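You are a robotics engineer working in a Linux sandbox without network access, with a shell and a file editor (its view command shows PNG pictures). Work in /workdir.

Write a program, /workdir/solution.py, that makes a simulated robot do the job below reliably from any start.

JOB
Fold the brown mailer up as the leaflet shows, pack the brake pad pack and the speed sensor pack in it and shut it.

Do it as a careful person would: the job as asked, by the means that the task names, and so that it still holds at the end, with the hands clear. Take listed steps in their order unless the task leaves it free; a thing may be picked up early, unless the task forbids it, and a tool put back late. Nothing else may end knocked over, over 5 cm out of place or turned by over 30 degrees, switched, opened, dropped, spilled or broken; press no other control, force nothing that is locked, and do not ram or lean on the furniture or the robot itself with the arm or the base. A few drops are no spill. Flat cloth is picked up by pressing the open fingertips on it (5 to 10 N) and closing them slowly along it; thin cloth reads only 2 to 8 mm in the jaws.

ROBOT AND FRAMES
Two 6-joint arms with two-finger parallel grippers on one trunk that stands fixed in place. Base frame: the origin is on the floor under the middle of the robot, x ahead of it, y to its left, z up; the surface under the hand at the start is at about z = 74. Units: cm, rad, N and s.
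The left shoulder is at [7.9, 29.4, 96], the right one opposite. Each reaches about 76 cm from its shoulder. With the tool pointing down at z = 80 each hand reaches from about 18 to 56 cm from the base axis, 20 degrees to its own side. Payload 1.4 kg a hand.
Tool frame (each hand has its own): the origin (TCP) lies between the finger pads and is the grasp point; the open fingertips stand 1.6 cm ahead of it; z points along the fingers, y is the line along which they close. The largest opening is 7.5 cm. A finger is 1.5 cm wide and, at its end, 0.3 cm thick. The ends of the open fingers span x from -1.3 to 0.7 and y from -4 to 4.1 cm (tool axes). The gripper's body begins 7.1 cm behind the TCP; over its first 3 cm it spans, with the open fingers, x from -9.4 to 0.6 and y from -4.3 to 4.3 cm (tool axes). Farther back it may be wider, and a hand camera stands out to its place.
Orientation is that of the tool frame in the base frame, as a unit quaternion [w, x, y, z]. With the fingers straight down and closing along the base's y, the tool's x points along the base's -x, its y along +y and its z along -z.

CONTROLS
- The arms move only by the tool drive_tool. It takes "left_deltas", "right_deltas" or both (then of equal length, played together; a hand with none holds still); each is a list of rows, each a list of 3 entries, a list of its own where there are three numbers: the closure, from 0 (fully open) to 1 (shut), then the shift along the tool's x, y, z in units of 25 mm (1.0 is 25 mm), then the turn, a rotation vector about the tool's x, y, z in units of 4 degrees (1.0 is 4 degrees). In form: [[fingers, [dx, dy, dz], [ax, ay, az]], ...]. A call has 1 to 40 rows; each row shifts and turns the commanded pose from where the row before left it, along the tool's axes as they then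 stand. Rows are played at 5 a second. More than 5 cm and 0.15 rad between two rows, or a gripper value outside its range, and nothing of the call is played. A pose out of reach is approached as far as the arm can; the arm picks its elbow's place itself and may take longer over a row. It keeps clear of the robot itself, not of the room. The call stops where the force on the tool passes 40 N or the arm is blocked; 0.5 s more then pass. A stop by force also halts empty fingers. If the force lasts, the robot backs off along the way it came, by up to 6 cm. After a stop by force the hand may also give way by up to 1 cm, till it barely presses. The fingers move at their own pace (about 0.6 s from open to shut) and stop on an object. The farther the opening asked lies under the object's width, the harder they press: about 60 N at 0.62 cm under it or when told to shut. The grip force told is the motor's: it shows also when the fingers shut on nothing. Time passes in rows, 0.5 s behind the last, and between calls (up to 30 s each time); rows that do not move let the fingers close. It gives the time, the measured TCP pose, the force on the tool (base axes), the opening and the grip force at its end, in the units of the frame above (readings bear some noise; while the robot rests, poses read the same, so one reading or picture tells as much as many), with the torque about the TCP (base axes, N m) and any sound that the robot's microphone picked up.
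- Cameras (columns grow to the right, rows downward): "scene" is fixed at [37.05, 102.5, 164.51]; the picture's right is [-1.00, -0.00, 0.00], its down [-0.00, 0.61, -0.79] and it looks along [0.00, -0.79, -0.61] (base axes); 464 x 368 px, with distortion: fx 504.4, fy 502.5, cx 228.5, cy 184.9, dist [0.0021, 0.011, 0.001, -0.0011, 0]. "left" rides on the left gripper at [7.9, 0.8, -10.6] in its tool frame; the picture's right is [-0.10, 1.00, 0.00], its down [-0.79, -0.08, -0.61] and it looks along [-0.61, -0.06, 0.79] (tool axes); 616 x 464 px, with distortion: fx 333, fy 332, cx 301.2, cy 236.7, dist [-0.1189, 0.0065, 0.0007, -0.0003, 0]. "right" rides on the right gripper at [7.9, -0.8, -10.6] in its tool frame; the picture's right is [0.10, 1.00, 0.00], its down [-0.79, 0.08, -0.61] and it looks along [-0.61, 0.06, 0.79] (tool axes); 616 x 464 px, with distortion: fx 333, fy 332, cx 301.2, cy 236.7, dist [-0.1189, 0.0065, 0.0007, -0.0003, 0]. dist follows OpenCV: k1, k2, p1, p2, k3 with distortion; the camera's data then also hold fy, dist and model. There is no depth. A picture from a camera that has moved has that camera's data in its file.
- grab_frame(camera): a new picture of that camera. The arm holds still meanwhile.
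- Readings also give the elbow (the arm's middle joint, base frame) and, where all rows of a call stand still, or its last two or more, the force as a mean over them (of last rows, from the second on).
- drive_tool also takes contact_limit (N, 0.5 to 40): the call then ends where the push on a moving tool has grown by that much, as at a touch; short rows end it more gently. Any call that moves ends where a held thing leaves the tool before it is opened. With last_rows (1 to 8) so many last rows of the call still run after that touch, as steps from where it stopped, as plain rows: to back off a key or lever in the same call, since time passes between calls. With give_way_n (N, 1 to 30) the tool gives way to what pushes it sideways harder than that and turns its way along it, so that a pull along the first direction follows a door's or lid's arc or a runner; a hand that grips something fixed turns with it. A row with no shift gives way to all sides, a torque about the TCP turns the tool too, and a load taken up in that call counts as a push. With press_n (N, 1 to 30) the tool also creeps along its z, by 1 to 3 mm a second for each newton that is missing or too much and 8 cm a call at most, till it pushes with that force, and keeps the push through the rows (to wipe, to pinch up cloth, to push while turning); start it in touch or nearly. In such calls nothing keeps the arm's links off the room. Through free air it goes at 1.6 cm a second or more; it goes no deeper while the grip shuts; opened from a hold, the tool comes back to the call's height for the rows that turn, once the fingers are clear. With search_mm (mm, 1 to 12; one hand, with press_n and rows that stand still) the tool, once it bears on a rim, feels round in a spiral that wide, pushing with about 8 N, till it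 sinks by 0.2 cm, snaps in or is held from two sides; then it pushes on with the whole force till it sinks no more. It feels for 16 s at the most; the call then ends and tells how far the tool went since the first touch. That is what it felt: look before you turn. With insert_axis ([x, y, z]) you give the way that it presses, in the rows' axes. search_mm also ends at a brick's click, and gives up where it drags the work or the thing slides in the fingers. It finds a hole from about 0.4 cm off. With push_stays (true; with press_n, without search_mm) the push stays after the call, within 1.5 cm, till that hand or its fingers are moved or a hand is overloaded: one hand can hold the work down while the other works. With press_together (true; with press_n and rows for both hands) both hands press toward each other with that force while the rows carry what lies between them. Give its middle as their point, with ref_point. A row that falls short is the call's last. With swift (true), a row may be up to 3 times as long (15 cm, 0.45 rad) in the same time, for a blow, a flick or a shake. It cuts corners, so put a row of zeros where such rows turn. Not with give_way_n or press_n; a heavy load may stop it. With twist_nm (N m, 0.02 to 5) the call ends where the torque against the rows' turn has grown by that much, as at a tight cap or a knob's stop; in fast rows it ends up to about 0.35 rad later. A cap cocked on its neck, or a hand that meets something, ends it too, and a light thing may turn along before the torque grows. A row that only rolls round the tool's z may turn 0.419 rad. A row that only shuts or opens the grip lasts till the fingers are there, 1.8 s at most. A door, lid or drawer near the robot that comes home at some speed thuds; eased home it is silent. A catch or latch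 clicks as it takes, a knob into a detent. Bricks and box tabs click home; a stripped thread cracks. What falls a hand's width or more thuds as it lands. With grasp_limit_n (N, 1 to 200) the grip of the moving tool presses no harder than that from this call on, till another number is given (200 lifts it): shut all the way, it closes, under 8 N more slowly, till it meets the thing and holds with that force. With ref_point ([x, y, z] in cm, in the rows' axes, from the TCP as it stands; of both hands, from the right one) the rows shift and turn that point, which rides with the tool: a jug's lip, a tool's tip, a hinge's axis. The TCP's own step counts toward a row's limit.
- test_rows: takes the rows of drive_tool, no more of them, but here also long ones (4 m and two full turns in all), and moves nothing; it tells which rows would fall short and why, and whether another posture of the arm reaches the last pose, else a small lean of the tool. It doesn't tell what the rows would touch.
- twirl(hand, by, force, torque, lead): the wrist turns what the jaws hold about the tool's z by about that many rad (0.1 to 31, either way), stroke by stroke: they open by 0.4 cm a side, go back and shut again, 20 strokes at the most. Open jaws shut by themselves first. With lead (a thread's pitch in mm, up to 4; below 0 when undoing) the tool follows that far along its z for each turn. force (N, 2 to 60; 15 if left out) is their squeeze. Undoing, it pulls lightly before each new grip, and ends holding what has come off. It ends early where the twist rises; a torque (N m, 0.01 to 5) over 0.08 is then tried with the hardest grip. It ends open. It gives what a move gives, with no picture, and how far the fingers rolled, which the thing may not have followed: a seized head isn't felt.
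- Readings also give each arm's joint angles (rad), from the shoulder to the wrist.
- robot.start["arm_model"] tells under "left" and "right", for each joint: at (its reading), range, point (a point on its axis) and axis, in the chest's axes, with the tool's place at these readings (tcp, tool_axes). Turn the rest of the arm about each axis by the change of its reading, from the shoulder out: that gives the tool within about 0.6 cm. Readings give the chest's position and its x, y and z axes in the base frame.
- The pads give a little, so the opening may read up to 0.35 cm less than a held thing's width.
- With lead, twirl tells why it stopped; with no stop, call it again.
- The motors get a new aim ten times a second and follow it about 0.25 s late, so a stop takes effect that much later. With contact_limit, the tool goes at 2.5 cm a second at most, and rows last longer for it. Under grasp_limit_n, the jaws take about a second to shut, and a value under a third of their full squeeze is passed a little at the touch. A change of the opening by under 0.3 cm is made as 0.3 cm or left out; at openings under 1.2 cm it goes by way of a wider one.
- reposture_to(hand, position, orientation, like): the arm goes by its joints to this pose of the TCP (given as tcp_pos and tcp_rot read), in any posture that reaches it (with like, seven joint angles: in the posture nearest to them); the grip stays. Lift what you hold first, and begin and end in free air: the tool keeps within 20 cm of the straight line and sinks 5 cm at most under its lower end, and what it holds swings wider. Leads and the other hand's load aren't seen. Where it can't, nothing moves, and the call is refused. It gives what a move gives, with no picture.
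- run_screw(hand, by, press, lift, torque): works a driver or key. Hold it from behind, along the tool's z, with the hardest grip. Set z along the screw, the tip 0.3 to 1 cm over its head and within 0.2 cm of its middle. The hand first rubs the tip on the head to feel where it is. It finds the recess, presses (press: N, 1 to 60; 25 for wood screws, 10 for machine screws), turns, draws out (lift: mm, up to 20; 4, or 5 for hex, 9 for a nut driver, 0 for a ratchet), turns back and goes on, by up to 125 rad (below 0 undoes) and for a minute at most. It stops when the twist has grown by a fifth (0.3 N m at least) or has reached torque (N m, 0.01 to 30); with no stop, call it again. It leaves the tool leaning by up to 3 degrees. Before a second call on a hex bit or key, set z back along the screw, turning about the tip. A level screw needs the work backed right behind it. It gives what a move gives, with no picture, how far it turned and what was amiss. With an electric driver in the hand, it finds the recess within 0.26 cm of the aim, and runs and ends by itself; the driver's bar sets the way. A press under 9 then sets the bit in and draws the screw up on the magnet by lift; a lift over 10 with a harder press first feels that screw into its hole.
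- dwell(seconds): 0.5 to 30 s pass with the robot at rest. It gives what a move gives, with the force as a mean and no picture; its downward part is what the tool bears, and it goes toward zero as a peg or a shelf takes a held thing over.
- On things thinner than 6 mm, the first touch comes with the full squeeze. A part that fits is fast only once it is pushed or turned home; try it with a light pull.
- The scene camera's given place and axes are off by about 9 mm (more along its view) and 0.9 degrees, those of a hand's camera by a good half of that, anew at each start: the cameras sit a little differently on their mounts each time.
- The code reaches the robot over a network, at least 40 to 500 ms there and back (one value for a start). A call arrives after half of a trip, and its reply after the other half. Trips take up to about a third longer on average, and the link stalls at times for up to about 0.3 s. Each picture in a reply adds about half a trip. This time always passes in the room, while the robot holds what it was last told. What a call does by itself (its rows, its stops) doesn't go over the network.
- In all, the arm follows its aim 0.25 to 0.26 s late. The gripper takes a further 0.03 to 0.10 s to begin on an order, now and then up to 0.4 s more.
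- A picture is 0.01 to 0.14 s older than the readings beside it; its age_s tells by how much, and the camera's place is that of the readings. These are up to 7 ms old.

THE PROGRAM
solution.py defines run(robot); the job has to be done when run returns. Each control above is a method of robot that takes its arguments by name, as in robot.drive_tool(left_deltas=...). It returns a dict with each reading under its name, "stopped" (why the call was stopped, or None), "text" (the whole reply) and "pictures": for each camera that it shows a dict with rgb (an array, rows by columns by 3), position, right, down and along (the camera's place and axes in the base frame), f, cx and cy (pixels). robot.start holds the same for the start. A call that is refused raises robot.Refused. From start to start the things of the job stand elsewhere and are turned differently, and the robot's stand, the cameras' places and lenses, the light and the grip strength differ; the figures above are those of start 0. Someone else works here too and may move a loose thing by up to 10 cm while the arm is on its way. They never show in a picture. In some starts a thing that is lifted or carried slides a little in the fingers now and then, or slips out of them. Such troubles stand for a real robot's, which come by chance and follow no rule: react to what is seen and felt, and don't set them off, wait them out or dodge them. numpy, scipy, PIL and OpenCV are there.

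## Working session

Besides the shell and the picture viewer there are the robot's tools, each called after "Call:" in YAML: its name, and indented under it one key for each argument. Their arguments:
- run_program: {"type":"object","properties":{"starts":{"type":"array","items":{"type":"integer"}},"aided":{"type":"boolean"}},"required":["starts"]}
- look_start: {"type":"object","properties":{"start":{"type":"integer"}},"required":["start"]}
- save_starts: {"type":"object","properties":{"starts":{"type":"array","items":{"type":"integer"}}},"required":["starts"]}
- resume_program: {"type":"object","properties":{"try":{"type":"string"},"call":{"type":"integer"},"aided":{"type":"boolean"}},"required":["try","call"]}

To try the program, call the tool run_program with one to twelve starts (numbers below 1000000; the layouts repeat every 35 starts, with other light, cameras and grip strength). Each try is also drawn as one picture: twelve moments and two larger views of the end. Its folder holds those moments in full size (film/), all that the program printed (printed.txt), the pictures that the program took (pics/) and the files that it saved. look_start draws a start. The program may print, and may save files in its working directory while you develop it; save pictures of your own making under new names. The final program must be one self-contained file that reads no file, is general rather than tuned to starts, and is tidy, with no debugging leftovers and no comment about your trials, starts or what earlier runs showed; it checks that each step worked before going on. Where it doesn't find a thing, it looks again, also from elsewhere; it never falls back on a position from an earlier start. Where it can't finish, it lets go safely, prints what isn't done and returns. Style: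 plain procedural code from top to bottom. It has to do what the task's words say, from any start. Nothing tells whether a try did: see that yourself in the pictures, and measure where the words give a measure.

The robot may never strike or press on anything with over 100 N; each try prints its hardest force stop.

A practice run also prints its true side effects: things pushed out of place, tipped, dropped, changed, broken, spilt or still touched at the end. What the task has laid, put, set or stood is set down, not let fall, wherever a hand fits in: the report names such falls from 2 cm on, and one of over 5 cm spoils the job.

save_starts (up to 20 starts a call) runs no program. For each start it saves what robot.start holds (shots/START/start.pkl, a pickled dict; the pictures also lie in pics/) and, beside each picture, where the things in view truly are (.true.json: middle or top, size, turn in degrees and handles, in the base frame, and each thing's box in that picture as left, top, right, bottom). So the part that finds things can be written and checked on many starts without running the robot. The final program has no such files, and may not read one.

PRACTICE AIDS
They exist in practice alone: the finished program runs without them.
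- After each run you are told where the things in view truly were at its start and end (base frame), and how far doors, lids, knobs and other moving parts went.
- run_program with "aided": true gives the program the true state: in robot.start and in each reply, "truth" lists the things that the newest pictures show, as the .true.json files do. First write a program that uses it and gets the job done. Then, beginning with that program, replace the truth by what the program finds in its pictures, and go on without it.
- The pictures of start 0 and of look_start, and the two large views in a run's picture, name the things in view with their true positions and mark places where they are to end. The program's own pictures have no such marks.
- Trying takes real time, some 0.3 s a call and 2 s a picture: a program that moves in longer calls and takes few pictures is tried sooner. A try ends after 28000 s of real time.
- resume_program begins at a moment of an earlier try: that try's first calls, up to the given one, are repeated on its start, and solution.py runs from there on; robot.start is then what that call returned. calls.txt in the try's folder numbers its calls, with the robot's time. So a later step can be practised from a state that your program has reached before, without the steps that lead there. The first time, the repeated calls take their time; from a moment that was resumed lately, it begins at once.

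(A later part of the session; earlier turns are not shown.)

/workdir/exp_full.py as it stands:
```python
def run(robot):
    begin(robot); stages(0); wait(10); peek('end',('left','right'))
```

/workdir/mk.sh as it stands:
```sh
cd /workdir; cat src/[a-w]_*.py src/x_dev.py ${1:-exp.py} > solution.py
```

Call:
run_program:
  starts: [13,26]
  aided: true

```text
start 13: the program crashed; ended at 67 s after 40 calls; force stops 3, the hardest at 40 N; side effects: none; picture: runs/135_start13/film.png
truly, at the start (base frame, cm): brown mailer middle [27.2, 40.3, 74.1], turned -170.0 degrees; brake pad pack middle [1.4, 56.0, 74.8], turned -91.0 degrees; brown mailer inside top [27.3, 39.9, 74.3], turned -170.0 degrees; speed sensor pack middle [40.5, 9.7, 74.8], turned -143.0 degrees; brown mailer back wall middle [28.7, 31.8, 74.1], turned to -0.0 degrees (shut 90.0, open 0.0); brown mailer tuck flap middle [31.6, 15.7, 74.1], turned to -0.0 degrees (shut 90.0, open 0.0); brown mailer left back ear middle [40.0, 34.0, 74.1], turned to 0.0 degrees (shut 90.0, open 0.0); brown mailer left outer wall middle [39.3, 42.4, 74.1], turned to -0.0 degrees (shut 90.0, open 0.0); brown mailer left wall top middle [42.5, 43.0, 74.1], turned to 0.0 degrees (shut 90.0, open 0.0); brown mailer front wall middle [25.8, 48.7, 74.1], turned to 0.0 degrees (shut 90.0, open 0.0); brown mailer lid middle [30.2, 23.6, 74.1], turned to -0.0 degrees (shut 90.0, open 0.0); brown mailer left front ear middle [37.1, 50.5, 74.1], turned to -0.0 degrees (shut 90.0, open 0.0); brown mailer left lid wing middle [40.4, 25.3, 74.1], turned to 0.0 degrees (shut 90.0, open 0.0); brown mailer left inner wall middle [45.6, 43.5, 74.1], turned to 0.0 degrees (shut 90.0, open 0.0); brown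 mailer right back ear middle [17.4, 30.0, 74.1], turned to 0.0 degrees (shut 90.0, open 0.0); brown mailer right outer wall middle [15.2, 38.1, 74.1], turned to -0.0 degrees (shut 90.0, open 0.0)
truly, at the end (base frame, cm): brown mailer middle [27.2, 40.3, 74.1], turned -170.0 degrees; brake pad pack middle [1.4, 56.0, 74.8], turned -91.0 degrees; brown mailer inside top [27.3, 39.9, 74.3], turned -170.0 degrees; speed sensor pack middle [45.2, 7.5, 74.8], turned -147.0 degrees; brown mailer tuck flap middle [31.6, 15.7, 74.1], turned to -0.0 degrees (shut 90.0, open 0.0); brown mailer lid middle [30.2, 23.6, 74.1], turned to -0.0 degrees (shut 90.0, open 0.0); brown mailer left lid wing middle [40.4, 25.3, 74.1], turned to 0.0 degrees (shut 90.0, open 0.0); brown mailer right lid wing middle [20.0, 21.7, 74.1], turned to 0.0 degrees (shut 90.0, open 0.0); brown mailer back wall middle [28.7, 31.8, 74.1], turned to -0.0 degrees (shut 90.0, open 0.0); brown mailer left back ear middle [40.0, 34.0, 74.1], turned to 0.0 degrees (shut 90.0, open 0.0); brown mailer front wall middle [25.8, 48.7, 74.1], turned to 0.0 degrees (shut 90.0, open 0.0); brown mailer right back ear middle [17.4, 30.0, 74.1], turned to 0.0 degrees (shut 90.0, open 0.0); brown mailer right outer wall middle [15.2, 38.1, 74.1], turned to -0.0 degrees (shut 90.0, open 0.0); brown mailer right front ear middle [14.5, 46.6, 74.1], turned to -0.0 degrees (shut 90.0, open 0.0); brown mailer right wall top middle [12.0, 37.6, 74.1], turned to 0.0 degrees (shut 90.0, open 0.0); brown mailer left outer wall middle [39.3, 42.4, 74.1], turned to -0.0 degrees (shut 90.0, open 0.0)
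truly, parts that move: brown mailer back wall turns from 90 (shut) to 0 (open) degrees: -0 at the start, -0 to -0 on the way, -0 at the end; brown mailer tuck flap turns from 90 (shut) to 0 (open) degrees: -0 at the start, -0 to -0 on the way, -0 at the end; brown mailer left back ear turns from 90 (shut) to 0 (open) degrees: 0 at the start, 0 to 0 on the way, 0 at the end; brown mailer left outer wall turns from 90 (shut) to 0 (open) degrees: -0 at the start, -0 to -0 on the way, -0 at the end; brown mailer left wall top turns from 90 (shut) to 0 (open) degrees: 0 at the start, 0 to 0 on the way, 0 at the end; brown mailer front wall turns from 90 (shut) to 0 (open) degrees: 0 at the start, 0 to 0 on the way, 0 at the end; brown mailer lid turns from 90 (shut) to 0 (open) degrees: -0 at the start, -0 to -0 on the way, -0 at the end; brown mailer left front ear turns from 90 (shut) to 0 (open) degrees: -0 at the start, -0 to -0 on the way, -0 at the end
Traceback (most recent call last):
  File "solution.py", line 2279, in run
    p,R=true_pose('right',q); travel('right',stop(p+TIP*R[:,2],R,JAW))
                              ~~~~~~^^^^^^^^^^^^^^^^^^^^^^^^^^^^^^^^^^
  File "solution.py", line 674, in travel
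    raise Hitch("the %s arm was stopped on its way" % hand)
<run_path>.Hitch: the right arm was stopped on its way

start 26: the program ran to its end; ended at 192 s after 102 calls; force stops 0; side effects: none; picture: runs/135_start26/film.png
truly, at the start (base frame, cm): brown mailer middle [29.2, 34.9, 74.1], turned 25.0 degrees; brake pad pack middle [0.6, 47.2, 74.8], turned 32.0 degrees; brown mailer inside top [29.0, 35.3, 74.3], turned 25.0 degrees; speed sensor pack middle [57.5, 17.6, 74.8], turned 101.0 degrees; brown mailer back wall middle [25.5, 42.6, 74.1], turned to -0.0 degrees (shut 90.0, open 0.0); brown mailer right back ear middle [35.9, 47.4, 74.1], turned to 0.0 degrees (shut 90.0, open 0.0); brown mailer right outer wall middle [40.2, 40.2, 74.1], turned to -0.0 degrees (shut 90.0, open 0.0); brown mailer right wall top middle [43.2, 41.5, 74.1], turned to 0.0 degrees (shut 90.0, open 0.0); brown mailer right lid wing middle [31.2, 54.7, 74.1], turned to 0.0 degrees (shut 90.0, open 0.0); brown mailer lid middle [21.9, 50.2, 74.1], turned to -0.0 degrees (shut 90.0, open 0.0); brown mailer right inner wall middle [46.0, 42.9, 74.1], turned to 0.0 degrees (shut 90.0, open 0.0); brown mailer front wall middle [32.8, 27.2, 74.1], turned to 0.0 degrees (shut 90.0, open 0.0); brown mailer right front ear middle [43.2, 32.2, 74.1], turned to -0.0 degrees (shut 90.0, open 0.0); brown mailer left front ear middle [22.4, 22.4, 74.1], turned to -0.0 degrees (shut 90.0, open 0.0); brown mailer left back ear middle [15.2, 37.6, 74.1], turned to 0.0 degrees (shut 90.0, open 0.0); brown mailer left outer wall middle [18.1, 29.6, 74.1], turned to -0.0 degrees (shut 90.0, open 0.0)
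truly, at the end (base frame, cm): brown mailer middle [29.2, 34.9, 74.1], turned 25.0 degrees; brake pad pack middle [0.6, 47.2, 74.8], turned 32.0 degrees; brown mailer inside top [29.0, 35.3, 74.3], turned 25.0 degrees; speed sensor pack middle [57.5, 17.6, 74.8], turned 101.0 degrees; brown mailer left front ear middle [22.4, 22.4, 74.1], turned to -0.0 degrees (shut 90.0, open 0.0); brown mailer front wall middle [32.8, 27.2, 74.1], turned to 0.0 degrees (shut 90.0, open 0.0); brown mailer back wall middle [25.5, 42.6, 74.1], turned to -0.0 degrees (shut 90.0, open 0.0); brown mailer left outer wall middle [18.1, 29.6, 74.1], turned to -0.0 degrees (shut 90.0, open 0.0); brown mailer left wall top middle [15.2, 28.2, 74.1], turned to 0.0 degrees (shut 90.0, open 0.0); brown mailer lid middle [21.9, 50.2, 74.1], turned to -0.0 degrees (shut 90.0, open 0.0); brown mailer left back ear middle [15.2, 37.6, 74.1], turned to 0.0 degrees (shut 90.0, open 0.0); brown mailer left inner wall middle [12.3, 26.9, 74.1], turned to 0.0 degrees (shut 90.0, open 0.0); brown mailer right front ear middle [43.2, 32.2, 74.1], turned to -0.0 degrees (shut 90.0, open 0.0); brown mailer right back ear middle [35.9, 47.4, 74.1], turned to 0.0 degrees (shut 90.0, open 0.0); brown mailer left lid wing middle [12.5, 45.8, 74.1], turned to 0.0 degrees (shut 90.0, open 0.0); brown mailer right outer wall middle [40.2, 40.2, 74.1], turned to -0.0 degrees (shut 90.0, open 0.0)
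truly, parts that move: brown mailer back wall turns from 90 (shut) to 0 (open) degrees: -0 at the start, -0 to -0 on the way, -0 at the end; brown mailer right back ear turns from 90 (shut) to 0 (open) degrees: 0 at the start, 0 to 0 on the way, 0 at the end; brown mailer right outer wall turns from 90 (shut) to 0 (open) degrees: -0 at the start, -0 to -0 on the way, -0 at the end; brown mailer right wall top turns from 90 (shut) to 0 (open) degrees: 0 at the start, 0 to 0 on the way, 0 at the end; brown mailer right lid wing turns from 90 (shut) to 0 (open) degrees: 0 at the start, 0 to 0 on the way, 0 at the end; brown mailer lid turns from 90 (shut) to 0 (open) degrees: -0 at the start, -0 to -0 on the way, -0 at the end; brown mailer right inner wall turns from 90 (shut) to 0 (open) degrees: 0 at the start, 0 to 0 on the way, 0 at the end; brown mailer front wall turns from 90 (shut) to 0 (open) degrees: 0 at the start, 0 to 0 on the way, 0 at the end
```

```bash
cd /workdir && for d in $(ls -d runs/*_start13 | tail -1) $(ls -d runs/*_start26 | tail -1); do echo $d; cut -c1-170 $d/log.txt; done
```

```text
runs/135_start13
t8 r 26 z 80 q0 0.51 CONTACT [0.07, -0.02, -0.01, 0.01, 0.01, 0.0] [[15.0, -25.0, 121.0], [32.0, -15.0, 106.0], [33.0, -15.0, 99.0]]
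t17 r 34 z 80 q0 0.66 CONTACT [0.09, -0.0, -0.02, 0.0, -0.0, 0.01] [[19.0, -20.0, 118.0], [36.0, -6.0, 106.0], [37.0, -6.0, 99.0]]
t26 STOP row 3 (right hand): the arm was blocked (upper arm on something outside) 
t26   at right [34.   1.2 80.5] [-166.     1.2    6.5] q [ 0.8  0.9  1.2  1.   0.  -0. ] F [1.8 4.2 0.9] want [0. 0. 0.] the commanded pose is now the measured one
t26 r 42 z 80 q0 0.84 CONTACT [0.15, -0.02, -0.0, 0.0, 0.0, -0.0] [[21.0, -14.0, 113.0], [37.0, 4.0, 106.0], [37.0, 4.0, 99.0]]
t31 miss r 4.62 [  18.   54. -116.  244.    2.    3.] [59. 77. 22. 73. -0. -0.]
t32 r 50 z 80 q0 0.92 CONTACT [-0.01, -0.08, 0.15, -0.3, 0.01, 0.01] [[23.0, -8.0, 103.0], [38.0, 12.0, 105.0], [39.0, 13.0, 97.0]]
t33 STOP row 2 (right hand): the force on the tool passed its limit at 40 N (the reading 
t33   at right [36.9 10.4 75.5] [-163.1   10.4    1.5] q [ 0.9  1.3  0.5  1.2 -0.   0. ] F [ 9.2 11.8 -3.6] want [0. 0. 0.] adings are from after the stop); the commanded
t36 miss r 1.66 [ 18.  36. -23.  81.   2.   6.] [ 45.  10. 117.  48.  -0.  -1.]
t39 r 26 z 86 q0 0.62 CONTACT [0.06, -0.0, -0.01, 0.01, 0.09, 0.04] [[12.0, -26.0, 122.0], [31.0, -12.0, 112.0], [31.0, -12.0, 104.0]]
t48 r 34 z 86 q0 0.63 CONTACT [0.06, -0.0, -0.01, -0.0, 0.05, -0.04] [[18.0, -22.0, 119.0], [37.0, -7.0, 112.0], [37.0, -7.0, 105.0]]
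t57 STOP row 3 (right hand): the arm was blocked (upper arm on something outside) 
t57   at right [34.8  0.6 86.8] [-165.2    0.6   12.8] q [ 0.8  0.8  1.1  1.3 -0.  -0. ] F [3.1 6.8 2.2] want [0. 0. 0.] the commanded pose is now the measured one
t57 r 42 z 86 q0 0.81 CONTACT [0.12, -0.01, -0.02, 0.02, -0.0, -0.0] [[20.0, -15.0, 114.0], [38.0, 4.0, 113.0], [38.0, 4.0, 105.0]]
t62 miss r 4.61 [  22.   67. -140.  254.    1.   -7.] [59. 70. 23. 73. -0.  1.]
t63 r 50 z 86 q0 0.92 CONTACT [-0.01, -0.02, 0.2, -0.25, -0.0, -0.0] [[23.0, -8.0, 104.0], [38.0, 11.0, 106.0], [38.0, 12.0, 99.0]]
t65 STOP row 7 (right hand): the force on the tool passed its limit at 40 N (the reading 
t65   at right [36.1 12.  79.6] [-163.9   12.     5.6] q [ 1.   1.3  0.5  1.3 -0.  -0. ] F [ 2.1  4.2 -2.1] want [0. 0. 0.] adings are from after the stop); the commanded
t66 STOP row 2 (right hand): the force on the tool passed its limit at 40 N (the reading 
t66   at right [35.8 11.5 79.2] [-164.2   11.5    5.2] q [ 1.   1.3  0.5  1.3 -0.  -0. ] F [ 2.5  3.4 -1.8] want [0. 0. 0.] adings are from after the stop); the commanded
runs/135_start26
t10 r 26 z 80 q0 0.37 CONTACT [0.05, 0.0, 0.0, 0.0, 0.01, -0.0] [[16.0, -26.0, 121.0], [34.0, -19.0, 105.0], [34.0, -19.0, 98.0]]
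t21 r 34 z 80 q0 0.56 CONTACT [0.11, -0.02, -0.01, 0.0, -0.0, -0.0] [[20.0, -22.0, 118.0], [39.0, -10.0, 107.0], [39.0, -10.0, 99.0]]
t33 r 42 z 80 q0 0.53 CONTACT [0.07, -0.01, 0.01, 0.01, -0.0, -0.01] [[25.0, -19.0, 113.0], [46.0, -7.0, 106.0], [46.0, -7.0, 99.0]]
t40 r 50 z 80 q0 0.92 CONTACT [-0.01, -0.02, 0.07, -0.01, -0.01, 0.01] [[23.0, -8.0, 101.0], [38.0, 12.0, 104.0], [38.0, 12.0, 96.0]]
t51 r 26 z 86 q0 0.51 CONTACT [0.07, -0.01, 0.0, -0.0, 0.03, 0.0] [[12.0, -27.0, 122.0], [32.0, -15.0, 112.0], [33.0, -15.0, 104.0]]
t63 r 34 z 86 q0 0.49 CONTACT [0.04, -0.01, -0.01, -0.01, 0.1, -0.06] [[18.0, -23.0, 119.0], [40.0, -12.0, 112.0], [40.0, -12.0, 105.0]]
t75 r 42 z 86 q0 0.51 CONTACT [0.06, -0.0, 0.01, -0.0, -0.0, -0.01] [[25.0, -20.0, 114.0], [46.0, -7.0, 112.0], [46.0, -7.0, 104.0]]
t84 r 50 z 86 q0 0.68 CONTACT [-0.01, -0.04, 0.08, -0.03, -0.0, 0.01] [[27.0, -13.0, 104.0], [46.0, 2.0, 110.0], [46.0, 3.0, 103.0]]
t109 STOP row 2 (right hand): the arm was blocked (hand on something outside) 
t109   at right [ 29.1 -18.5  91.6] [-170.9  -18.5   17.6] q [ 0.5  0.1  1.9  1.1 -0.  -0. ] F [-0.6  0.3  0.9] want [0. 0. 0.] ommanded pose is now the measured one
t109 r 26 z 92 q0 0.46 CONTACT [0.13, 0.01, -0.0, -0.01, -0.0, -0.01] [[11.0, -27.0, 122.0], [33.0, -16.0, 117.0], [33.0, -16.0, 110.0]]
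t111 STOP row 3 (right hand): the arm was blocked (hand on something outside) 
t111   at right [ 29.2 -18.6  91.5] [-170.8  -18.6   17.5] q [ 0.5  0.1  1.9  1.1 -0.  -0. ] F [-3.  -2.8 -1. ] want [0. 0. 0.] ommanded pose is now the measured one
t123 r 34 z 92 q0 0.39 CONTACT [0.06, -0.01, -0.01, 0.0, 0.16, -0.04] [[18.0, -25.0, 120.0], [41.0, -16.0, 118.0], [42.0, -16.0, 111.0]]
t137 STOP row 3 (right hand): the arm was blocked (forearm on something outside) 
t137   at right [ 44.1 -12.6  94.1] [-155.9  -12.6   20.1] q [ 0.4  0.8  0.8  1.5 -0.  -0. ] F [-8.3  0.1  0.3] want [0. 0. 0.] e commanded pose is now the measured one
t137 r 42 z 92 q0 0.43 CONTACT [0.1, -0.06, 0.0, 0.0, -0.0, -0.0] [[25.0, -22.0, 115.0], [47.0, -11.0, 120.0], [47.0, -11.0, 113.0]]
t142 miss r 1.74 [-21. -16. -16.  32.  -8.   4.] [61. 69. 16. 86.  0. -0.]
t143 r 50 z 92 q0 0.93 CONTACT [-0.0, -0.0, 0.05, -0.03, -0.0, 0.01] [[22.0, -9.0, 106.0], [36.0, 10.0, 114.0], [37.0, 11.0, 107.0]]
t156 r 26 z 98 q0 0.49 CONTACT [0.04, -0.0, 0.0, 0.0, 0.06, -0.0] [[11.0, -28.0, 122.0], [33.0, -16.0, 124.0], [33.0, -16.0, 116.0]]
t171 r 34 z 98 q0 0.27 CONTACT [0.06, -0.02, 0.0, 0.04, 0.03, -0.09] [[18.0, -27.0, 120.0], [42.0, -20.0, 124.0], [42.0, -20.0, 117.0]]
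t172 STOP row 3 (right hand): the arm was blocked (forearm on something outside) 
t172   at right [ 36.9 -19.1  98.2] [-163.1  -19.1   24.2] q [ 0.3  0.4  1.2  1.5  0.  -0.1] F [2.7 4.5 2.1] want [0. 0. 0.] e commanded pose is now the measured one
t183 STOP row 3 (right hand): the arm was blocked (forearm on something outside) 
t183   at right [ 52.1 -10.1  96.5] [-147.9  -10.1   22.5] q [ 0.4  1.   0.4  1.5 -0.  -0. ] F [-6.  -2.4 -3.7] want [0. 0. 0.] e commanded pose is now the measured one
t183 r 42 z 98 q0 0.40 CONTACT [0.07, -0.04, 0.09, -0.05, -0.0, -0.0] [[28.0, -21.0, 111.0], [48.0, -12.0, 123.0], [51.0, -11.0, 116.0]]
t189 r 50 z 98 q0 0.92 CONTACT [-0.01, -0.05, 0.09, -0.03, -0.0, -0.01] [[21.0, -10.0, 109.0], [35.0, 8.0, 120.0], [36.0, 10.0, 112.0]]
```

```bash
cd /workdir && sh mk.sh exp_full.py && cat sm.py
```

```text
import sys,glob,re
for pre in sys.argv[1:]:
  for d in sorted(glob.glob('/workdir/runs/%s*'%pre)):
    try: L=open(d+'/log.txt').read().replace('np.float64','').replace('array','').split('\n')
    except: continue
    out=[]; last=''; plan=''; worst=0
    for l in L:
        w=l.split()
        if len(w)<2: continue
        if w[1].startswith('obs'):
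            if 'LOST' in l: out.append('LOST@'+w[1][3:])
            m=re.search(r'err\[(.*?)\](.*)',l)
            if m:
                e=[abs(float(x)) for x in m.group(1).split()]; last=re.sub(r'cpu\d+','',m.group(2)).strip()
                if max(e[0],e[1],e[2]/3)>1.6: out.append('ERR%s@%s'%(e,w[1][3:]))
        elif w[1]=='plan':
            if float(w[3])<.35: out.append('p%s'%w[3])
        elif w[1]=='MARK':
            if '_' in w[2]: out.append('#%s %s\n  '%(w[2],w[0]))
            else: out.append('%s{%s}%s;'%(''.join(x[:4] for x in w[2:-2] if x not in('the','a')),last[:70],w[-1])); last=''
        elif w[1]=='!': out.append('!'+' '.join(w[2:]))
        elif w[1]=='HEARD': out.append('H:'+' '.join(w[2:])[:25])
        elif w[1]=='STOP' and 'left the tool' not in l: out.append('STOP(%s %s)'%(w[0],' '.join(w[2:])[:60]))
        elif w[1]=='travel' and float(w[4])<-.3: out.append('trav%s@%s'%(w[4],w[0]))
        elif w[1]=='pack' and 'LOST' in l: out.append('packLOST')
    print('==',d.split('/')[-1],' '.join(out))
    p=open(d+'/printed.txt').read()
    if 'Traceback' in p or 'Error' in p: print(p[-600:])
```

Call:
run_program:
  starts: [20,21,22,25,27,23]
  aided: true

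```text
start 20: the program ran to its end; ended at 1460 s after 709 calls; force stops 0; side effects: none; picture: runs/136_start20/film.png
truly, at the start (base frame, cm): brown mailer middle [37.8, 3.8, 74.1], turned -87.0 degrees; brake pad pack middle [50.7, 41.8, 74.8], turned -24.0 degrees; brown mailer inside top [38.2, 3.8, 74.3], turned -87.0 degrees; speed sensor pack middle [52.2, -18.1, 74.8], turned -20.0 degrees; brown mailer left front ear middle [28.8, 14.8, 74.1], turned to -0.0 degrees (shut 90.0, open 0.0); brown mailer right front ear middle [30.1, -8.1, 74.1], turned to -0.0 degrees (shut 90.0, open 0.0); brown mailer left wall top middle [36.9, 19.3, 74.1], turned to 0.0 degrees (shut 90.0, open 0.0); brown mailer left outer wall middle [37.1, 16.0, 74.1], turned to -0.0 degrees (shut 90.0, open 0.0); brown mailer left inner wall middle [36.7, 22.4, 74.1], turned to 0.0 degrees (shut 90.0, open 0.0); brown mailer front wall middle [29.3, 3.3, 74.1], turned to -0.0 degrees (shut 90.0, open 0.0); brown mailer right outer wall middle [38.6, -8.4, 74.1], turned to -0.0 degrees (shut 90.0, open 0.0); brown mailer right wall top middle [38.8, -11.6, 74.1], turned to 0.0 degrees (shut 90.0, open 0.0); brown mailer right inner wall middle [39.0, -14.8, 74.1], turned to 0.0 degrees (shut 90.0, open 0.0); brown mailer left back ear middle [45.6, 15.8, 74.1], turned to 0.0 degrees (shut 90.0, open 0.0); brown mailer right back ear middle [46.9, -7.1, 74.1], turned to 0.0 degrees (shut 90.0, open 0.0); brown mailer back wall middle [46.4, 4.3, 74.1], turned to -0.0 degrees (shut 90.0, open 0.0)
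truly, at the end (base frame, cm): brown mailer left wall top middle [40.5, 9.3, 80.0], turned to 81.4 degrees (shut 90.0, open 0.0); brown mailer right wall top middle [40.2, -8.7, 80.0], turned to 81.2 degrees (shut 90.0, open 0.0); brown mailer left outer wall middle [40.5, 9.6, 77.1], turned to 89.6 degrees (shut 90.0, open 0.0); brown mailer left lid wing middle [40.5, 8.4, 77.7], turned to 93.2 degrees (shut 90.0, open 0.0); brown mailer left inner wall middle [40.5, 8.9, 77.2], turned to 97.8 degrees (shut 90.0, open 0.0); brown mailer right outer wall middle [40.2, -9.1, 77.1], turned to 89.6 degrees (shut 90.0, open 0.0); brown mailer right lid wing middle [40.2, -7.9, 77.7], turned to 90.0 degrees (shut 90.0, open 0.0); brown mailer right inner wall middle [40.2, -8.4, 77.2], turned to 98.0 degrees (shut 90.0, open 0.0); brown mailer lid middle [40.4, 0.3, 79.8], turned to 90.4 degrees (shut 90.0, open 0.0); brown mailer tuck flap middle [35.0, 0.4, 77.1], turned to 89.2 degrees (shut 90.0, open 0.0); brown mailer front wall middle [34.7, 0.4, 77.0], turned to 89.4 degrees (shut 90.0, open 0.0); brown mailer back wall middle [45.9, 0.2, 77.1], turned to 91.0 degrees (shut 90.0, open 0.0)
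truly, parts that move: brown mailer left front ear turns from 90 (shut) to 0 (open) degrees: -0 at the start, -27.8 to 172 on the way, 89.5 at the end; brown mailer right front ear turns from 90 (shut) to 0 (open) degrees: -0 at the start, -27.8 to 171 on the way, 89.5 at the end; brown mailer left wall top turns from 90 (shut) to 0 (open) degrees: 0 at the start, 0 to 99.3 on the way, 81.4 at the end; brown mailer left outer wall turns from 90 (shut) to 0 (open) degrees: -0 at the start, -1.4 to 90.5 on the way, 89.6 at the end; brown mailer left inner wall turns from 90 (shut) to 0 (open) degrees: 0 at the start, 0 to 98.7 on the way, 97.8 at the end; brown mailer front wall turns from 90 (shut) to 0 (open) degrees: -0 at the start, -8 to 148 on the way, 89.4 at the end; brown mailer right outer wall turns from 90 (shut) to 0 (open) degrees: -0 at the start, -0.4 to 90.5 on the way, 89.6 at the end; brown mailer right wall top turns from 90 (shut) to 0 (open) degrees: 0 at the start, 0 to 99.1 on the way, 81.2 at the end

start 21: the program ran to its end; ended at 1442 s after 711 calls; force stops 1, the hardest at 40 N; side effects: none; picture: runs/136_start21/film.png
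truly, at the start (base frame, cm): brown mailer middle [31.1, -1.4, 74.1], turned -100.0 degrees; brake pad pack middle [47.5, 24.2, 74.8], turned 67.0 degrees; brown mailer inside top [31.5, -1.5, 74.3], turned -100.0 degrees; speed sensor pack middle [53.4, -27.0, 74.8], turned -31.0 degrees; brown mailer left wall top middle [33.8, 13.9, 74.1], turned to 0.0 degrees (shut 90.0, open 0.0); brown mailer left inner wall middle [34.3, 17.0, 74.1], turned to 0.0 degrees (shut 90.0, open 0.0); brown mailer left outer wall middle [33.2, 10.7, 74.1], turned to -0.0 degrees (shut 90.0, open 0.0); brown mailer left front ear middle [24.8, 11.3, 74.1], turned to -0.0 degrees (shut 90.0, open 0.0); brown mailer left back ear middle [41.4, 8.5, 74.1], turned to 0.0 degrees (shut 90.0, open 0.0); brown mailer front wall middle [22.7, 0.0, 74.1], turned to 0.0 degrees (shut 90.0, open 0.0); brown mailer back wall middle [39.6, -2.9, 74.1], turned to -0.0 degrees (shut 90.0, open 0.0); brown mailer left lid wing middle [49.7, 5.9, 74.1], turned to 0.0 degrees (shut 90.0, open 0.0); brown mailer right inner wall middle [28.0, -19.8, 74.1], turned to 0.0 degrees (shut 90.0, open 0.0); brown mailer lid middle [47.8, -4.3, 74.1], turned to -0.0 degrees (shut 90.0, open 0.0); brown mailer right wall top middle [28.5, -16.7, 74.1], turned to 0.0 degrees (shut 90.0, open 0.0); brown mailer right front ear middle [20.9, -11.3, 74.1], turned to -0.0 degrees (shut 90.0, open 0.0)
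truly, at the end (base frame, cm): brown mailer right wall top middle [38.3, -9.9, 80.0], turned to 82.4 degrees (shut 90.0, open 0.0); brown mailer left wall top middle [39.5, 8.1, 80.0], turned to 83.1 degrees (shut 90.0, open 0.0); brown mailer right outer wall middle [38.2, -10.2, 77.1], turned to 89.6 degrees (shut 90.0, open 0.0); brown mailer left outer wall middle [39.5, 8.4, 77.1], turned to 89.6 degrees (shut 90.0, open 0.0); brown mailer right inner wall middle [38.3, -9.5, 77.2], turned to 96.8 degrees (shut 90.0, open 0.0); brown mailer right lid wing middle [38.4, -9.0, 77.6], turned to 93.0 degrees (shut 90.0, open 0.0); brown mailer left inner wall middle [39.4, 7.7, 77.2], turned to 96.1 degrees (shut 90.0, open 0.0); brown mailer left lid wing middle [39.4, 7.2, 77.6], turned to 91.8 degrees (shut 90.0, open 0.0); brown mailer lid middle [38.9, -0.9, 79.7], turned to 91.3 degrees (shut 90.0, open 0.0); brown mailer back wall middle [44.4, -1.3, 77.1], turned to 91.1 degrees (shut 90.0, open 0.0); brown mailer front wall middle [33.2, -0.5, 77.0], turned to 89.4 degrees (shut 90.0, open 0.0); brown mailer tuck flap middle [33.5, -0.6, 76.9], turned to 88.2 degrees (shut 90.0, open 0.0)
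truly, parts that move: brown mailer left wall top turns from 90 (shut) to 0 (open) degrees: 0 at the start, 0 to 99.5 on the way, 83.1 at the end; brown mailer left inner wall turns from 90 (shut) to 0 (open) degrees: 0 at the start, 0 to 109.2 on the way, 96.1 at the end; brown mailer left outer wall turns from 90 (shut) to 0 (open) degrees: -0 at the start, -0.7 to 90.5 on the way, 89.6 at the end; brown mailer left front ear turns from 90 (shut) to 0 (open) degrees: -0 at the start, -13.2 to 165.9 on the way, 89.5 at the end; brown mailer left back ear turns from 90 (shut) to 0 (open) degrees: 0 at the start, -0.1 to 159.1 on the way, 89.5 at the end; brown mailer front wall turns from 90 (shut) to 0 (open) degrees: 0 at the start, -5.7 to 142.6 on the way, 89.4 at the end; brown mailer back wall turns from 90 (shut) to 0 (open) degrees: -0 at the start, -0.1 to 126.8 on the way, 91.1 at the end; brown mailer left lid wing turns from 90 (shut) to 0 (open) degrees: 0 at the start, 0 to 161.8 on the way, 91.8 at the end
lock a side wall: the right hand was held up
pack the speed sensor pack: the pack has moved

start 22: the program ran to its end; ended at 1690 s after 901 calls; force stops 0; side effects: none; picture: runs/136_start22/film.png
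truly, at the start (base frame, cm): brown mailer middle [39.9, -32.3, 74.1], turned -60.0 degrees; brake pad pack middle [75.1, -11.9, 74.8], turned -99.0 degrees; brown mailer inside top [40.2, -32.1, 74.3], turned -60.0 degrees; speed sensor pack middle [21.6, -43.8, 74.8], turned -8.0 degrees; brown mailer left inner wall middle [30.6, -16.2, 74.1], turned to -0.0 degrees (shut 90.0, open 0.0); brown mailer left front ear middle [26.9, -26.6, 74.1], turned to -0.0 degrees (shut 90.0, open 0.0); brown mailer left wall top middle [32.1, -18.9, 74.1], turned to -0.0 degrees (shut 90.0, open 0.0); brown mailer front wall middle [32.5, -36.6, 74.1], turned to 0.0 degrees (shut 90.0, open 0.0); brown mailer left outer wall middle [33.8, -21.7, 74.1], turned to -0.0 degrees (shut 90.0, open 0.0); brown mailer left back ear middle [41.4, -18.2, 74.1], turned to 0.0 degrees (shut 90.0, open 0.0); brown mailer left lid wing middle [49.5, -14.9, 74.1], turned to 0.0 degrees (shut 90.0, open 0.0); brown mailer back wall middle [47.3, -28.1, 74.1], turned to -0.0 degrees (shut 90.0, open 0.0); brown mailer right front ear middle [38.3, -46.5, 74.1], turned to -0.0 degrees (shut 90.0, open 0.0); brown mailer right outer wall middle [46.0, -43.0, 74.1], turned to -0.0 degrees (shut 90.0, open 0.0); brown mailer right wall top middle [47.6, -45.8, 74.1], turned to 0.0 degrees (shut 90.0, open 0.0); brown mailer right back ear middle [52.9, -38.1, 74.1], turned to 0.0 degrees (shut 90.0, open 0.0)
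truly, at the end (base frame, cm): brown mailer right wall top middle [46.2, -18.0, 80.0], turned to 82.1 degrees (shut 90.0, open 0.0); brown mailer right lid wing middle [46.2, -17.2, 77.9], turned to 90.4 degrees (shut 90.0, open 0.0); brown mailer right outer wall middle [46.1, -18.4, 77.1], turned to 89.6 degrees (shut 90.0, open 0.0); brown mailer right inner wall middle [46.2, -17.7, 77.2], turned to 97.1 degrees (shut 90.0, open 0.0); brown mailer lid middle [47.2, -9.1, 80.0], turned to 88.7 degrees (shut 90.0, open 0.0); brown mailer tuck flap middle [41.8, -8.5, 77.5], turned to 90.9 degrees (shut 90.0, open 0.0); brown mailer front wall middle [41.5, -8.5, 77.0], turned to 89.4 degrees (shut 90.0, open 0.0); brown mailer left wall top middle [48.1, -0.1, 80.0], turned to 80.7 degrees (shut 90.0, open 0.0); brown mailer back wall middle [52.7, -9.7, 77.1], turned to 91.0 degrees (shut 90.0, open 0.0); brown mailer left outer wall middle [48.1, 0.2, 77.1], turned to 89.6 degrees (shut 90.0, open 0.0); brown mailer left lid wing middle [47.9, -0.9, 77.9], turned to 89.7 degrees (shut 90.0, open 0.0); brown mailer left inner wall middle [48.0, -0.5, 77.2], turned to 98.5 degrees (shut 90.0, open 0.0)
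truly, parts that move: brown mailer left inner wall turns from 90 (shut) to 0 (open) degrees: -0 at the start, -1.2 to 107.6 on the way, 98.5 at the end; brown mailer left front ear turns from 90 (shut) to 0 (open) degrees: -0 at the start, -11.7 to 172 on the way, 89.5 at the end; brown mailer left wall top turns from 90 (shut) to 0 (open) degrees: -0 at the start, -1.4 to 99.4 on the way, 80.7 at the end; brown mailer front wall turns from 90 (shut) to 0 (open) degrees: 0 at the start, -10.4 to 141.9 on the way, 89.4 at the end; brown mailer left outer wall turns from 90 (shut) to 0 (open) degrees: -0 at the start, -0.4 to 90.5 on the way, 89.6 at the end; brown mailer left back ear turns from 90 (shut) to 0 (open) degrees: 0 at the start, -2.4 to 153.6 on the way, 89.5 at the end; brown mailer left lid wing turns from 90 (shut) to 0 (open) degrees: 0 at the start, -0.3 to 159.1 on the way, 89.7 at the end; brown mailer back wall turns from 90 (shut) to 0 (open) degrees: -0 at the start, -0.1 to 136.3 on the way, 91 at the end
raise the front and back walls: the front wall's edge does not come up
fold the back ear: the hands find no room for this
pack the speed sensor pack: the pack has moved
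fold a wing: the hands find no room for this

start 25: the program ran to its end; ended at 1752 s after 786 calls; force stops 0; side effects: none; picture: runs/136_start25/film.png
truly, at the start (base frame, cm): brown mailer middle [33.7, 7.6, 74.1], turned -118.0 degrees; brake pad pack middle [45.3, 33.5, 74.8], turned -168.0 degrees; brown mailer inside top [34.0, 7.4, 74.3], turned -118.0 degrees; speed sensor pack middle [40.0, -24.5, 74.8], turned -39.0 degrees; brown mailer right wall top middle [26.4, -6.0, 74.1], turned to 0.0 degrees (shut 90.0, open 0.0); brown mailer right outer wall middle [27.9, -3.2, 74.1], turned to -0.0 degrees (shut 90.0, open 0.0); brown mailer right inner wall middle [24.9, -8.9, 74.1], turned to 0.0 degrees (shut 90.0, open 0.0); brown mailer left inner wall middle [42.5, 24.1, 74.1], turned to 0.0 degrees (shut 90.0, open 0.0); brown mailer right back ear middle [35.7, -6.5, 74.1], turned to 0.0 degrees (shut 90.0, open 0.0); brown mailer right front ear middle [20.9, 1.4, 74.1], turned to -0.0 degrees (shut 90.0, open 0.0); brown mailer left wall top middle [41.0, 21.3, 74.1], turned to 0.0 degrees (shut 90.0, open 0.0); brown mailer left front ear middle [31.6, 21.7, 74.1], turned to -0.0 degrees (shut 90.0, open 0.0); brown mailer left outer wall middle [39.4, 18.4, 74.1], turned to -0.0 degrees (shut 90.0, open 0.0); brown mailer back wall middle [41.3, 3.6, 74.1], turned to -0.0 degrees (shut 90.0, open 0.0); brown mailer front wall middle [26.2, 11.6, 74.1], turned to 0.0 degrees (shut 90.0, open 0.0); brown mailer right lid wing middle [43.9, -9.5, 74.1], turned to 0.0 degrees (shut 90.0, open 0.0)
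truly, at the end (base frame, cm): brown mailer middle [41.5, -0.4, 74.1], turned -93.0 degrees; speed sensor pack middle [40.2, -3.0, 75.1], turned -3.0 degrees; brown mailer right wall top middle [41.1, -9.4, 80.0], turned to 82.6 degrees (shut 90.0, open 0.0); brown mailer left wall top middle [41.9, 8.6, 80.0], turned to 82.4 degrees (shut 90.0, open 0.0); brown mailer right lid wing middle [41.0, -8.5, 78.5], turned to 92.3 degrees (shut 90.0, open 0.0); brown mailer right outer wall middle [41.0, -9.7, 77.1], turned to 89.6 degrees (shut 90.0, open 0.0); brown mailer left lid wing middle [41.7, 7.7, 78.5], turned to 92.1 degrees (shut 90.0, open 0.0); brown mailer left outer wall middle [41.9, 9.0, 77.1], turned to 89.6 degrees (shut 90.0, open 0.0); brown mailer lid middle [41.7, -0.4, 80.6], turned to 83.7 degrees (shut 90.0, open 0.0); brown mailer tuck flap middle [36.2, -0.2, 78.6], turned to 95.0 degrees (shut 90.0, open 0.0); brown mailer front wall middle [35.8, -0.1, 77.0], turned to 89.8 degrees (shut 90.0, open 0.0); brown mailer back wall middle [47.1, -0.6, 77.1], turned to 89.8 degrees (shut 90.0, open 0.0); leaflet middle [75.5, 7.3, 87.3], turned -79.0 degrees
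truly, parts that move: brown mailer right wall top turns from 90 (shut) to 0 (open) degrees: 0 at the start, -1.2 to 98.7 on the way, 82.6 at the end; brown mailer right outer wall turns from 90 (shut) to 0 (open) degrees: -0 at the start, -1 to 90.5 on the way, 89.6 at the end; brown mailer right inner wall turns from 90 (shut) to 0 (open) degrees: 0 at the start, 0 to 99 on the way, 96.6 at the end; brown mailer left inner wall turns from 90 (shut) to 0 (open) degrees: 0 at the start, 0 to 108.9 on the way, 96.9 at the end; brown mailer right back ear turns from 90 (shut) to 0 (open) degrees: 0 at the start, -0.4 to 154.4 on the way, 89.5 at the end; brown mailer right front ear turns from 90 (shut) to 0 (open) degrees: -0 at the start, -11.9 to 168 on the way, 89.5 at the end; brown mailer left wall top turns from 90 (shut) to 0 (open) degrees: 0 at the start, 0 to 99.7 on the way, 82.4 at the end; brown mailer left front ear turns from 90 (shut) to 0 (open) degrees: -0 at the start, -11.9 to 162.5 on the way, 89.5 at the end
pack the speed sensor pack: the right hand was held up
GAVE UP could not shut the lid

start 27: the program ran to its end; ended at 106 s after 70 calls; force stops 0; side effects: none; picture: runs/136_start27/film.png
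truly, at the start (base frame, cm): brown mailer middle [45.6, -26.8, 74.1], turned 140.0 degrees; brake pad pack middle [52.7, -5.6, 74.8], turned -168.0 degrees; brown mailer inside top [45.4, -27.2, 74.3], turned 140.0 degrees; speed sensor pack middle [14.5, -46.7, 74.8], turned -48.0 degrees; brown mailer tuck flap middle [29.5, -45.9, 74.1], turned to -0.0 degrees (shut 90.0, open 0.0); brown mailer lid middle [34.7, -39.8, 74.1], turned to -0.0 degrees (shut 90.0, open 0.0); brown mailer right lid wing middle [26.7, -33.1, 74.1], turned to 0.0 degrees (shut 90.0, open 0.0); brown mailer left lid wing middle [42.5, -46.5, 74.1], turned to 0.0 degrees (shut 90.0, open 0.0); leaflet middle [51.6, -60.0, 87.3], turned -149.0 degrees; brown mailer back wall middle [40.1, -33.4, 74.1], turned to -0.0 degrees (shut 90.0, open 0.0); brown mailer right back ear middle [31.4, -25.8, 74.1], turned to 0.0 degrees (shut 90.0, open 0.0)
truly, at the end (base frame, cm): brown mailer middle [45.6, -26.8, 74.1], turned 140.0 degrees; brake pad pack middle [52.7, -5.6, 74.8], turned -168.0 degrees; brown mailer inside top [45.4, -27.2, 74.3], turned 140.0 degrees; speed sensor pack middle [14.5, -46.7, 74.8], turned -48.0 degrees; brown mailer right back ear middle [31.4, -25.8, 74.1], turned to 0.0 degrees (shut 90.0, open 0.0); brown mailer back wall middle [40.1, -33.4, 74.1], turned to -0.0 degrees (shut 90.0, open 0.0); brown mailer right outer wall middle [36.3, -18.9, 74.1], turned to -0.0 degrees (shut 90.0, open 0.0); brown mailer right wall top middle [33.8, -16.8, 74.1], turned to 0.0 degrees (shut 90.0, open 0.0); brown mailer right lid wing middle [26.7, -33.1, 74.1], turned to 0.0 degrees (shut 90.0, open 0.0); brown mailer lid middle [34.7, -39.8, 74.1], turned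 to -0.0 degrees (shut 90.0, open 0.0); brown mailer right inner wall middle [31.4, -14.8, 74.1], turned to 0.0 degrees (shut 90.0, open 0.0); brown mailer right front ear middle [42.3, -13.0, 74.1], turned to -0.0 degrees (shut 90.0, open 0.0); brown mailer front wall middle [51.2, -20.4, 74.1], turned to 0.0 degrees (shut 90.0, open 0.0); brown mailer left back ear middle [48.9, -40.7, 74.1], turned to 0.0 degrees (shut 90.0, open 0.0); brown mailer left outer wall middle [55.0, -34.8, 74.1], turned to -0.0 degrees (shut 90.0, open 0.0); brown mailer left lid wing middle [42.5, -46.5, 74.1], turned to 0.0 degrees (shut 90.0, open 0.0)
truly, parts that move: brown mailer tuck flap turns from 90 (shut) to 0 (open) degrees: -0 at the start, -0 to -0 on the way, -0 at the end; brown mailer lid turns from 90 (shut) to 0 (open) degrees: -0 at the start, -0 to -0 on the way, -0 at the end; brown mailer right lid wing turns from 90 (shut) to 0 (open) degrees: 0 at the start, 0 to 0 on the way, 0 at the end; brown mailer left lid wing turns from 90 (shut) to 0 (open) degrees: 0 at the start, 0 to 0 on the way, 0 at the end; brown mailer back wall turns from 90 (shut) to 0 (open) degrees: -0 at the start, -0 to -0 on the way, -0 at the end; brown mailer right back ear turns from 90 (shut) to 0 (open) degrees: 0 at the start, 0 to 0 on the way, 0 at the end; brown mailer right inner wall turns from 90 (shut) to 0 (open) degrees: 0 at the start, 0 to 0 on the way, 0 at the end; brown mailer right wall top turns from 90 (shut) to 0 (open) degrees: 0 at the start, 0 to 0 on the way, 0 at the end
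GAVE UP could not find the mailer and both packs

start 23: the program ran to its end; ended at 1402 s after 720 calls; force stops 0; side effects: none; picture: runs/136_start23/film.png
truly, at the start (base frame, cm): brown mailer middle [34.4, -35.6, 74.1], turned -16.0 degrees; brake pad pack middle [58.7, -14.8, 74.8], turned 137.0 degrees; brown mailer inside top [34.6, -35.2, 74.3], turned -16.0 degrees; speed sensor pack middle [17.8, -55.2, 74.8], turned 125.0 degrees; brown mailer left front ear middle [21.1, -40.5, 74.1], turned to -0.0 degrees (shut 90.0, open 0.0); brown mailer front wall middle [32.1, -43.8, 74.1], turned to 0.0 degrees (shut 90.0, open 0.0); brown mailer right front ear middle [43.2, -46.8, 74.1], turned to -0.0 degrees (shut 90.0, open 0.0); brown mailer left outer wall middle [22.7, -32.2, 74.1], turned to -0.0 degrees (shut 90.0, open 0.0); brown mailer left wall top middle [19.6, -31.3, 74.1], turned to 0.0 degrees (shut 90.0, open 0.0); brown mailer left inner wall middle [16.5, -30.4, 74.1], turned to 0.0 degrees (shut 90.0, open 0.0); leaflet middle [55.8, -60.6, 87.3], turned -140.0 degrees; brown mailer right outer wall middle [46.2, -38.9, 74.1], turned to -0.0 degrees (shut 90.0, open 0.0); brown mailer right wall top middle [49.3, -39.8, 74.1], turned to 0.0 degrees (shut 90.0, open 0.0); brown mailer left back ear middle [25.7, -24.3, 74.1], turned to 0.0 degrees (shut 90.0, open 0.0)
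truly, at the end (base frame, cm): brown mailer right wall top middle [41.3, -15.4, 80.0], turned to 81.3 degrees (shut 90.0, open 0.0); brown mailer right lid wing middle [41.4, -14.5, 77.8], turned to 92.6 degrees (shut 90.0, open 0.0); brown mailer right outer wall middle [41.3, -15.7, 77.1], turned to 89.6 degrees (shut 90.0, open 0.0); brown mailer right inner wall middle [41.4, -15.0, 77.2], turned to 97.9 degrees (shut 90.0, open 0.0); brown mailer left wall top middle [42.9, 2.6, 80.0], turned to 81.4 degrees (shut 90.0, open 0.0); brown mailer lid middle [42.2, -6.4, 79.9], turned to 89.2 degrees (shut 90.0, open 0.0); brown mailer left outer wall middle [42.9, 2.9, 77.1], turned to 89.6 degrees (shut 90.0, open 0.0); brown mailer left lid wing middle [42.8, 1.7, 77.8], turned to 92.1 degrees (shut 90.0, open 0.0); brown mailer left inner wall middle [42.9, 2.2, 77.2], turned to 97.9 degrees (shut 90.0, open 0.0); brown mailer tuck flap middle [36.7, -6.0, 77.4], turned to 90.4 degrees (shut 90.0, open 0.0); brown mailer front wall middle [36.4, -5.9, 77.0], turned to 89.4 degrees (shut 90.0, open 0.0); brown mailer back wall middle [47.7, -6.9, 77.1], turned to 91.0 degrees (shut 90.0, open 0.0); leaflet middle [55.8, -60.6, 87.3], turned -140.0 degrees
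truly, parts that move: brown mailer left front ear turns from 90 (shut) to 0 (open) degrees: -0 at the start, -24.2 to 167.2 on the way, 89.5 at the end; brown mailer front wall turns from 90 (shut) to 0 (open) degrees: 0 at the start, -9.3 to 146.8 on the way, 89.4 at the end; brown mailer right front ear turns from 90 (shut) to 0 (open) degrees: -0 at the start, -24.2 to 169.9 on the way, 89.5 at the end; brown mailer left outer wall turns from 90 (shut) to 0 (open) degrees: -0 at the start, -1.1 to 90.6 on the way, 89.6 at the end; brown mailer left wall top turns from 90 (shut) to 0 (open) degrees: 0 at the start, 0 to 99.4 on the way, 81.4 at the end; brown mailer left inner wall turns from 90 (shut) to 0 (open) degrees: 0 at the start, 0 to 110.3 on the way, 97.9 at the end; brown mailer right outer wall turns from 90 (shut) to 0 (open) degrees: -0 at the start, -1.7 to 90.5 on the way, 89.6 at the end; brown mailer right wall top turns from 90 (shut) to 0 (open) degrees: 0 at the start, 0 to 99.5 on the way, 81.3 at the end
```

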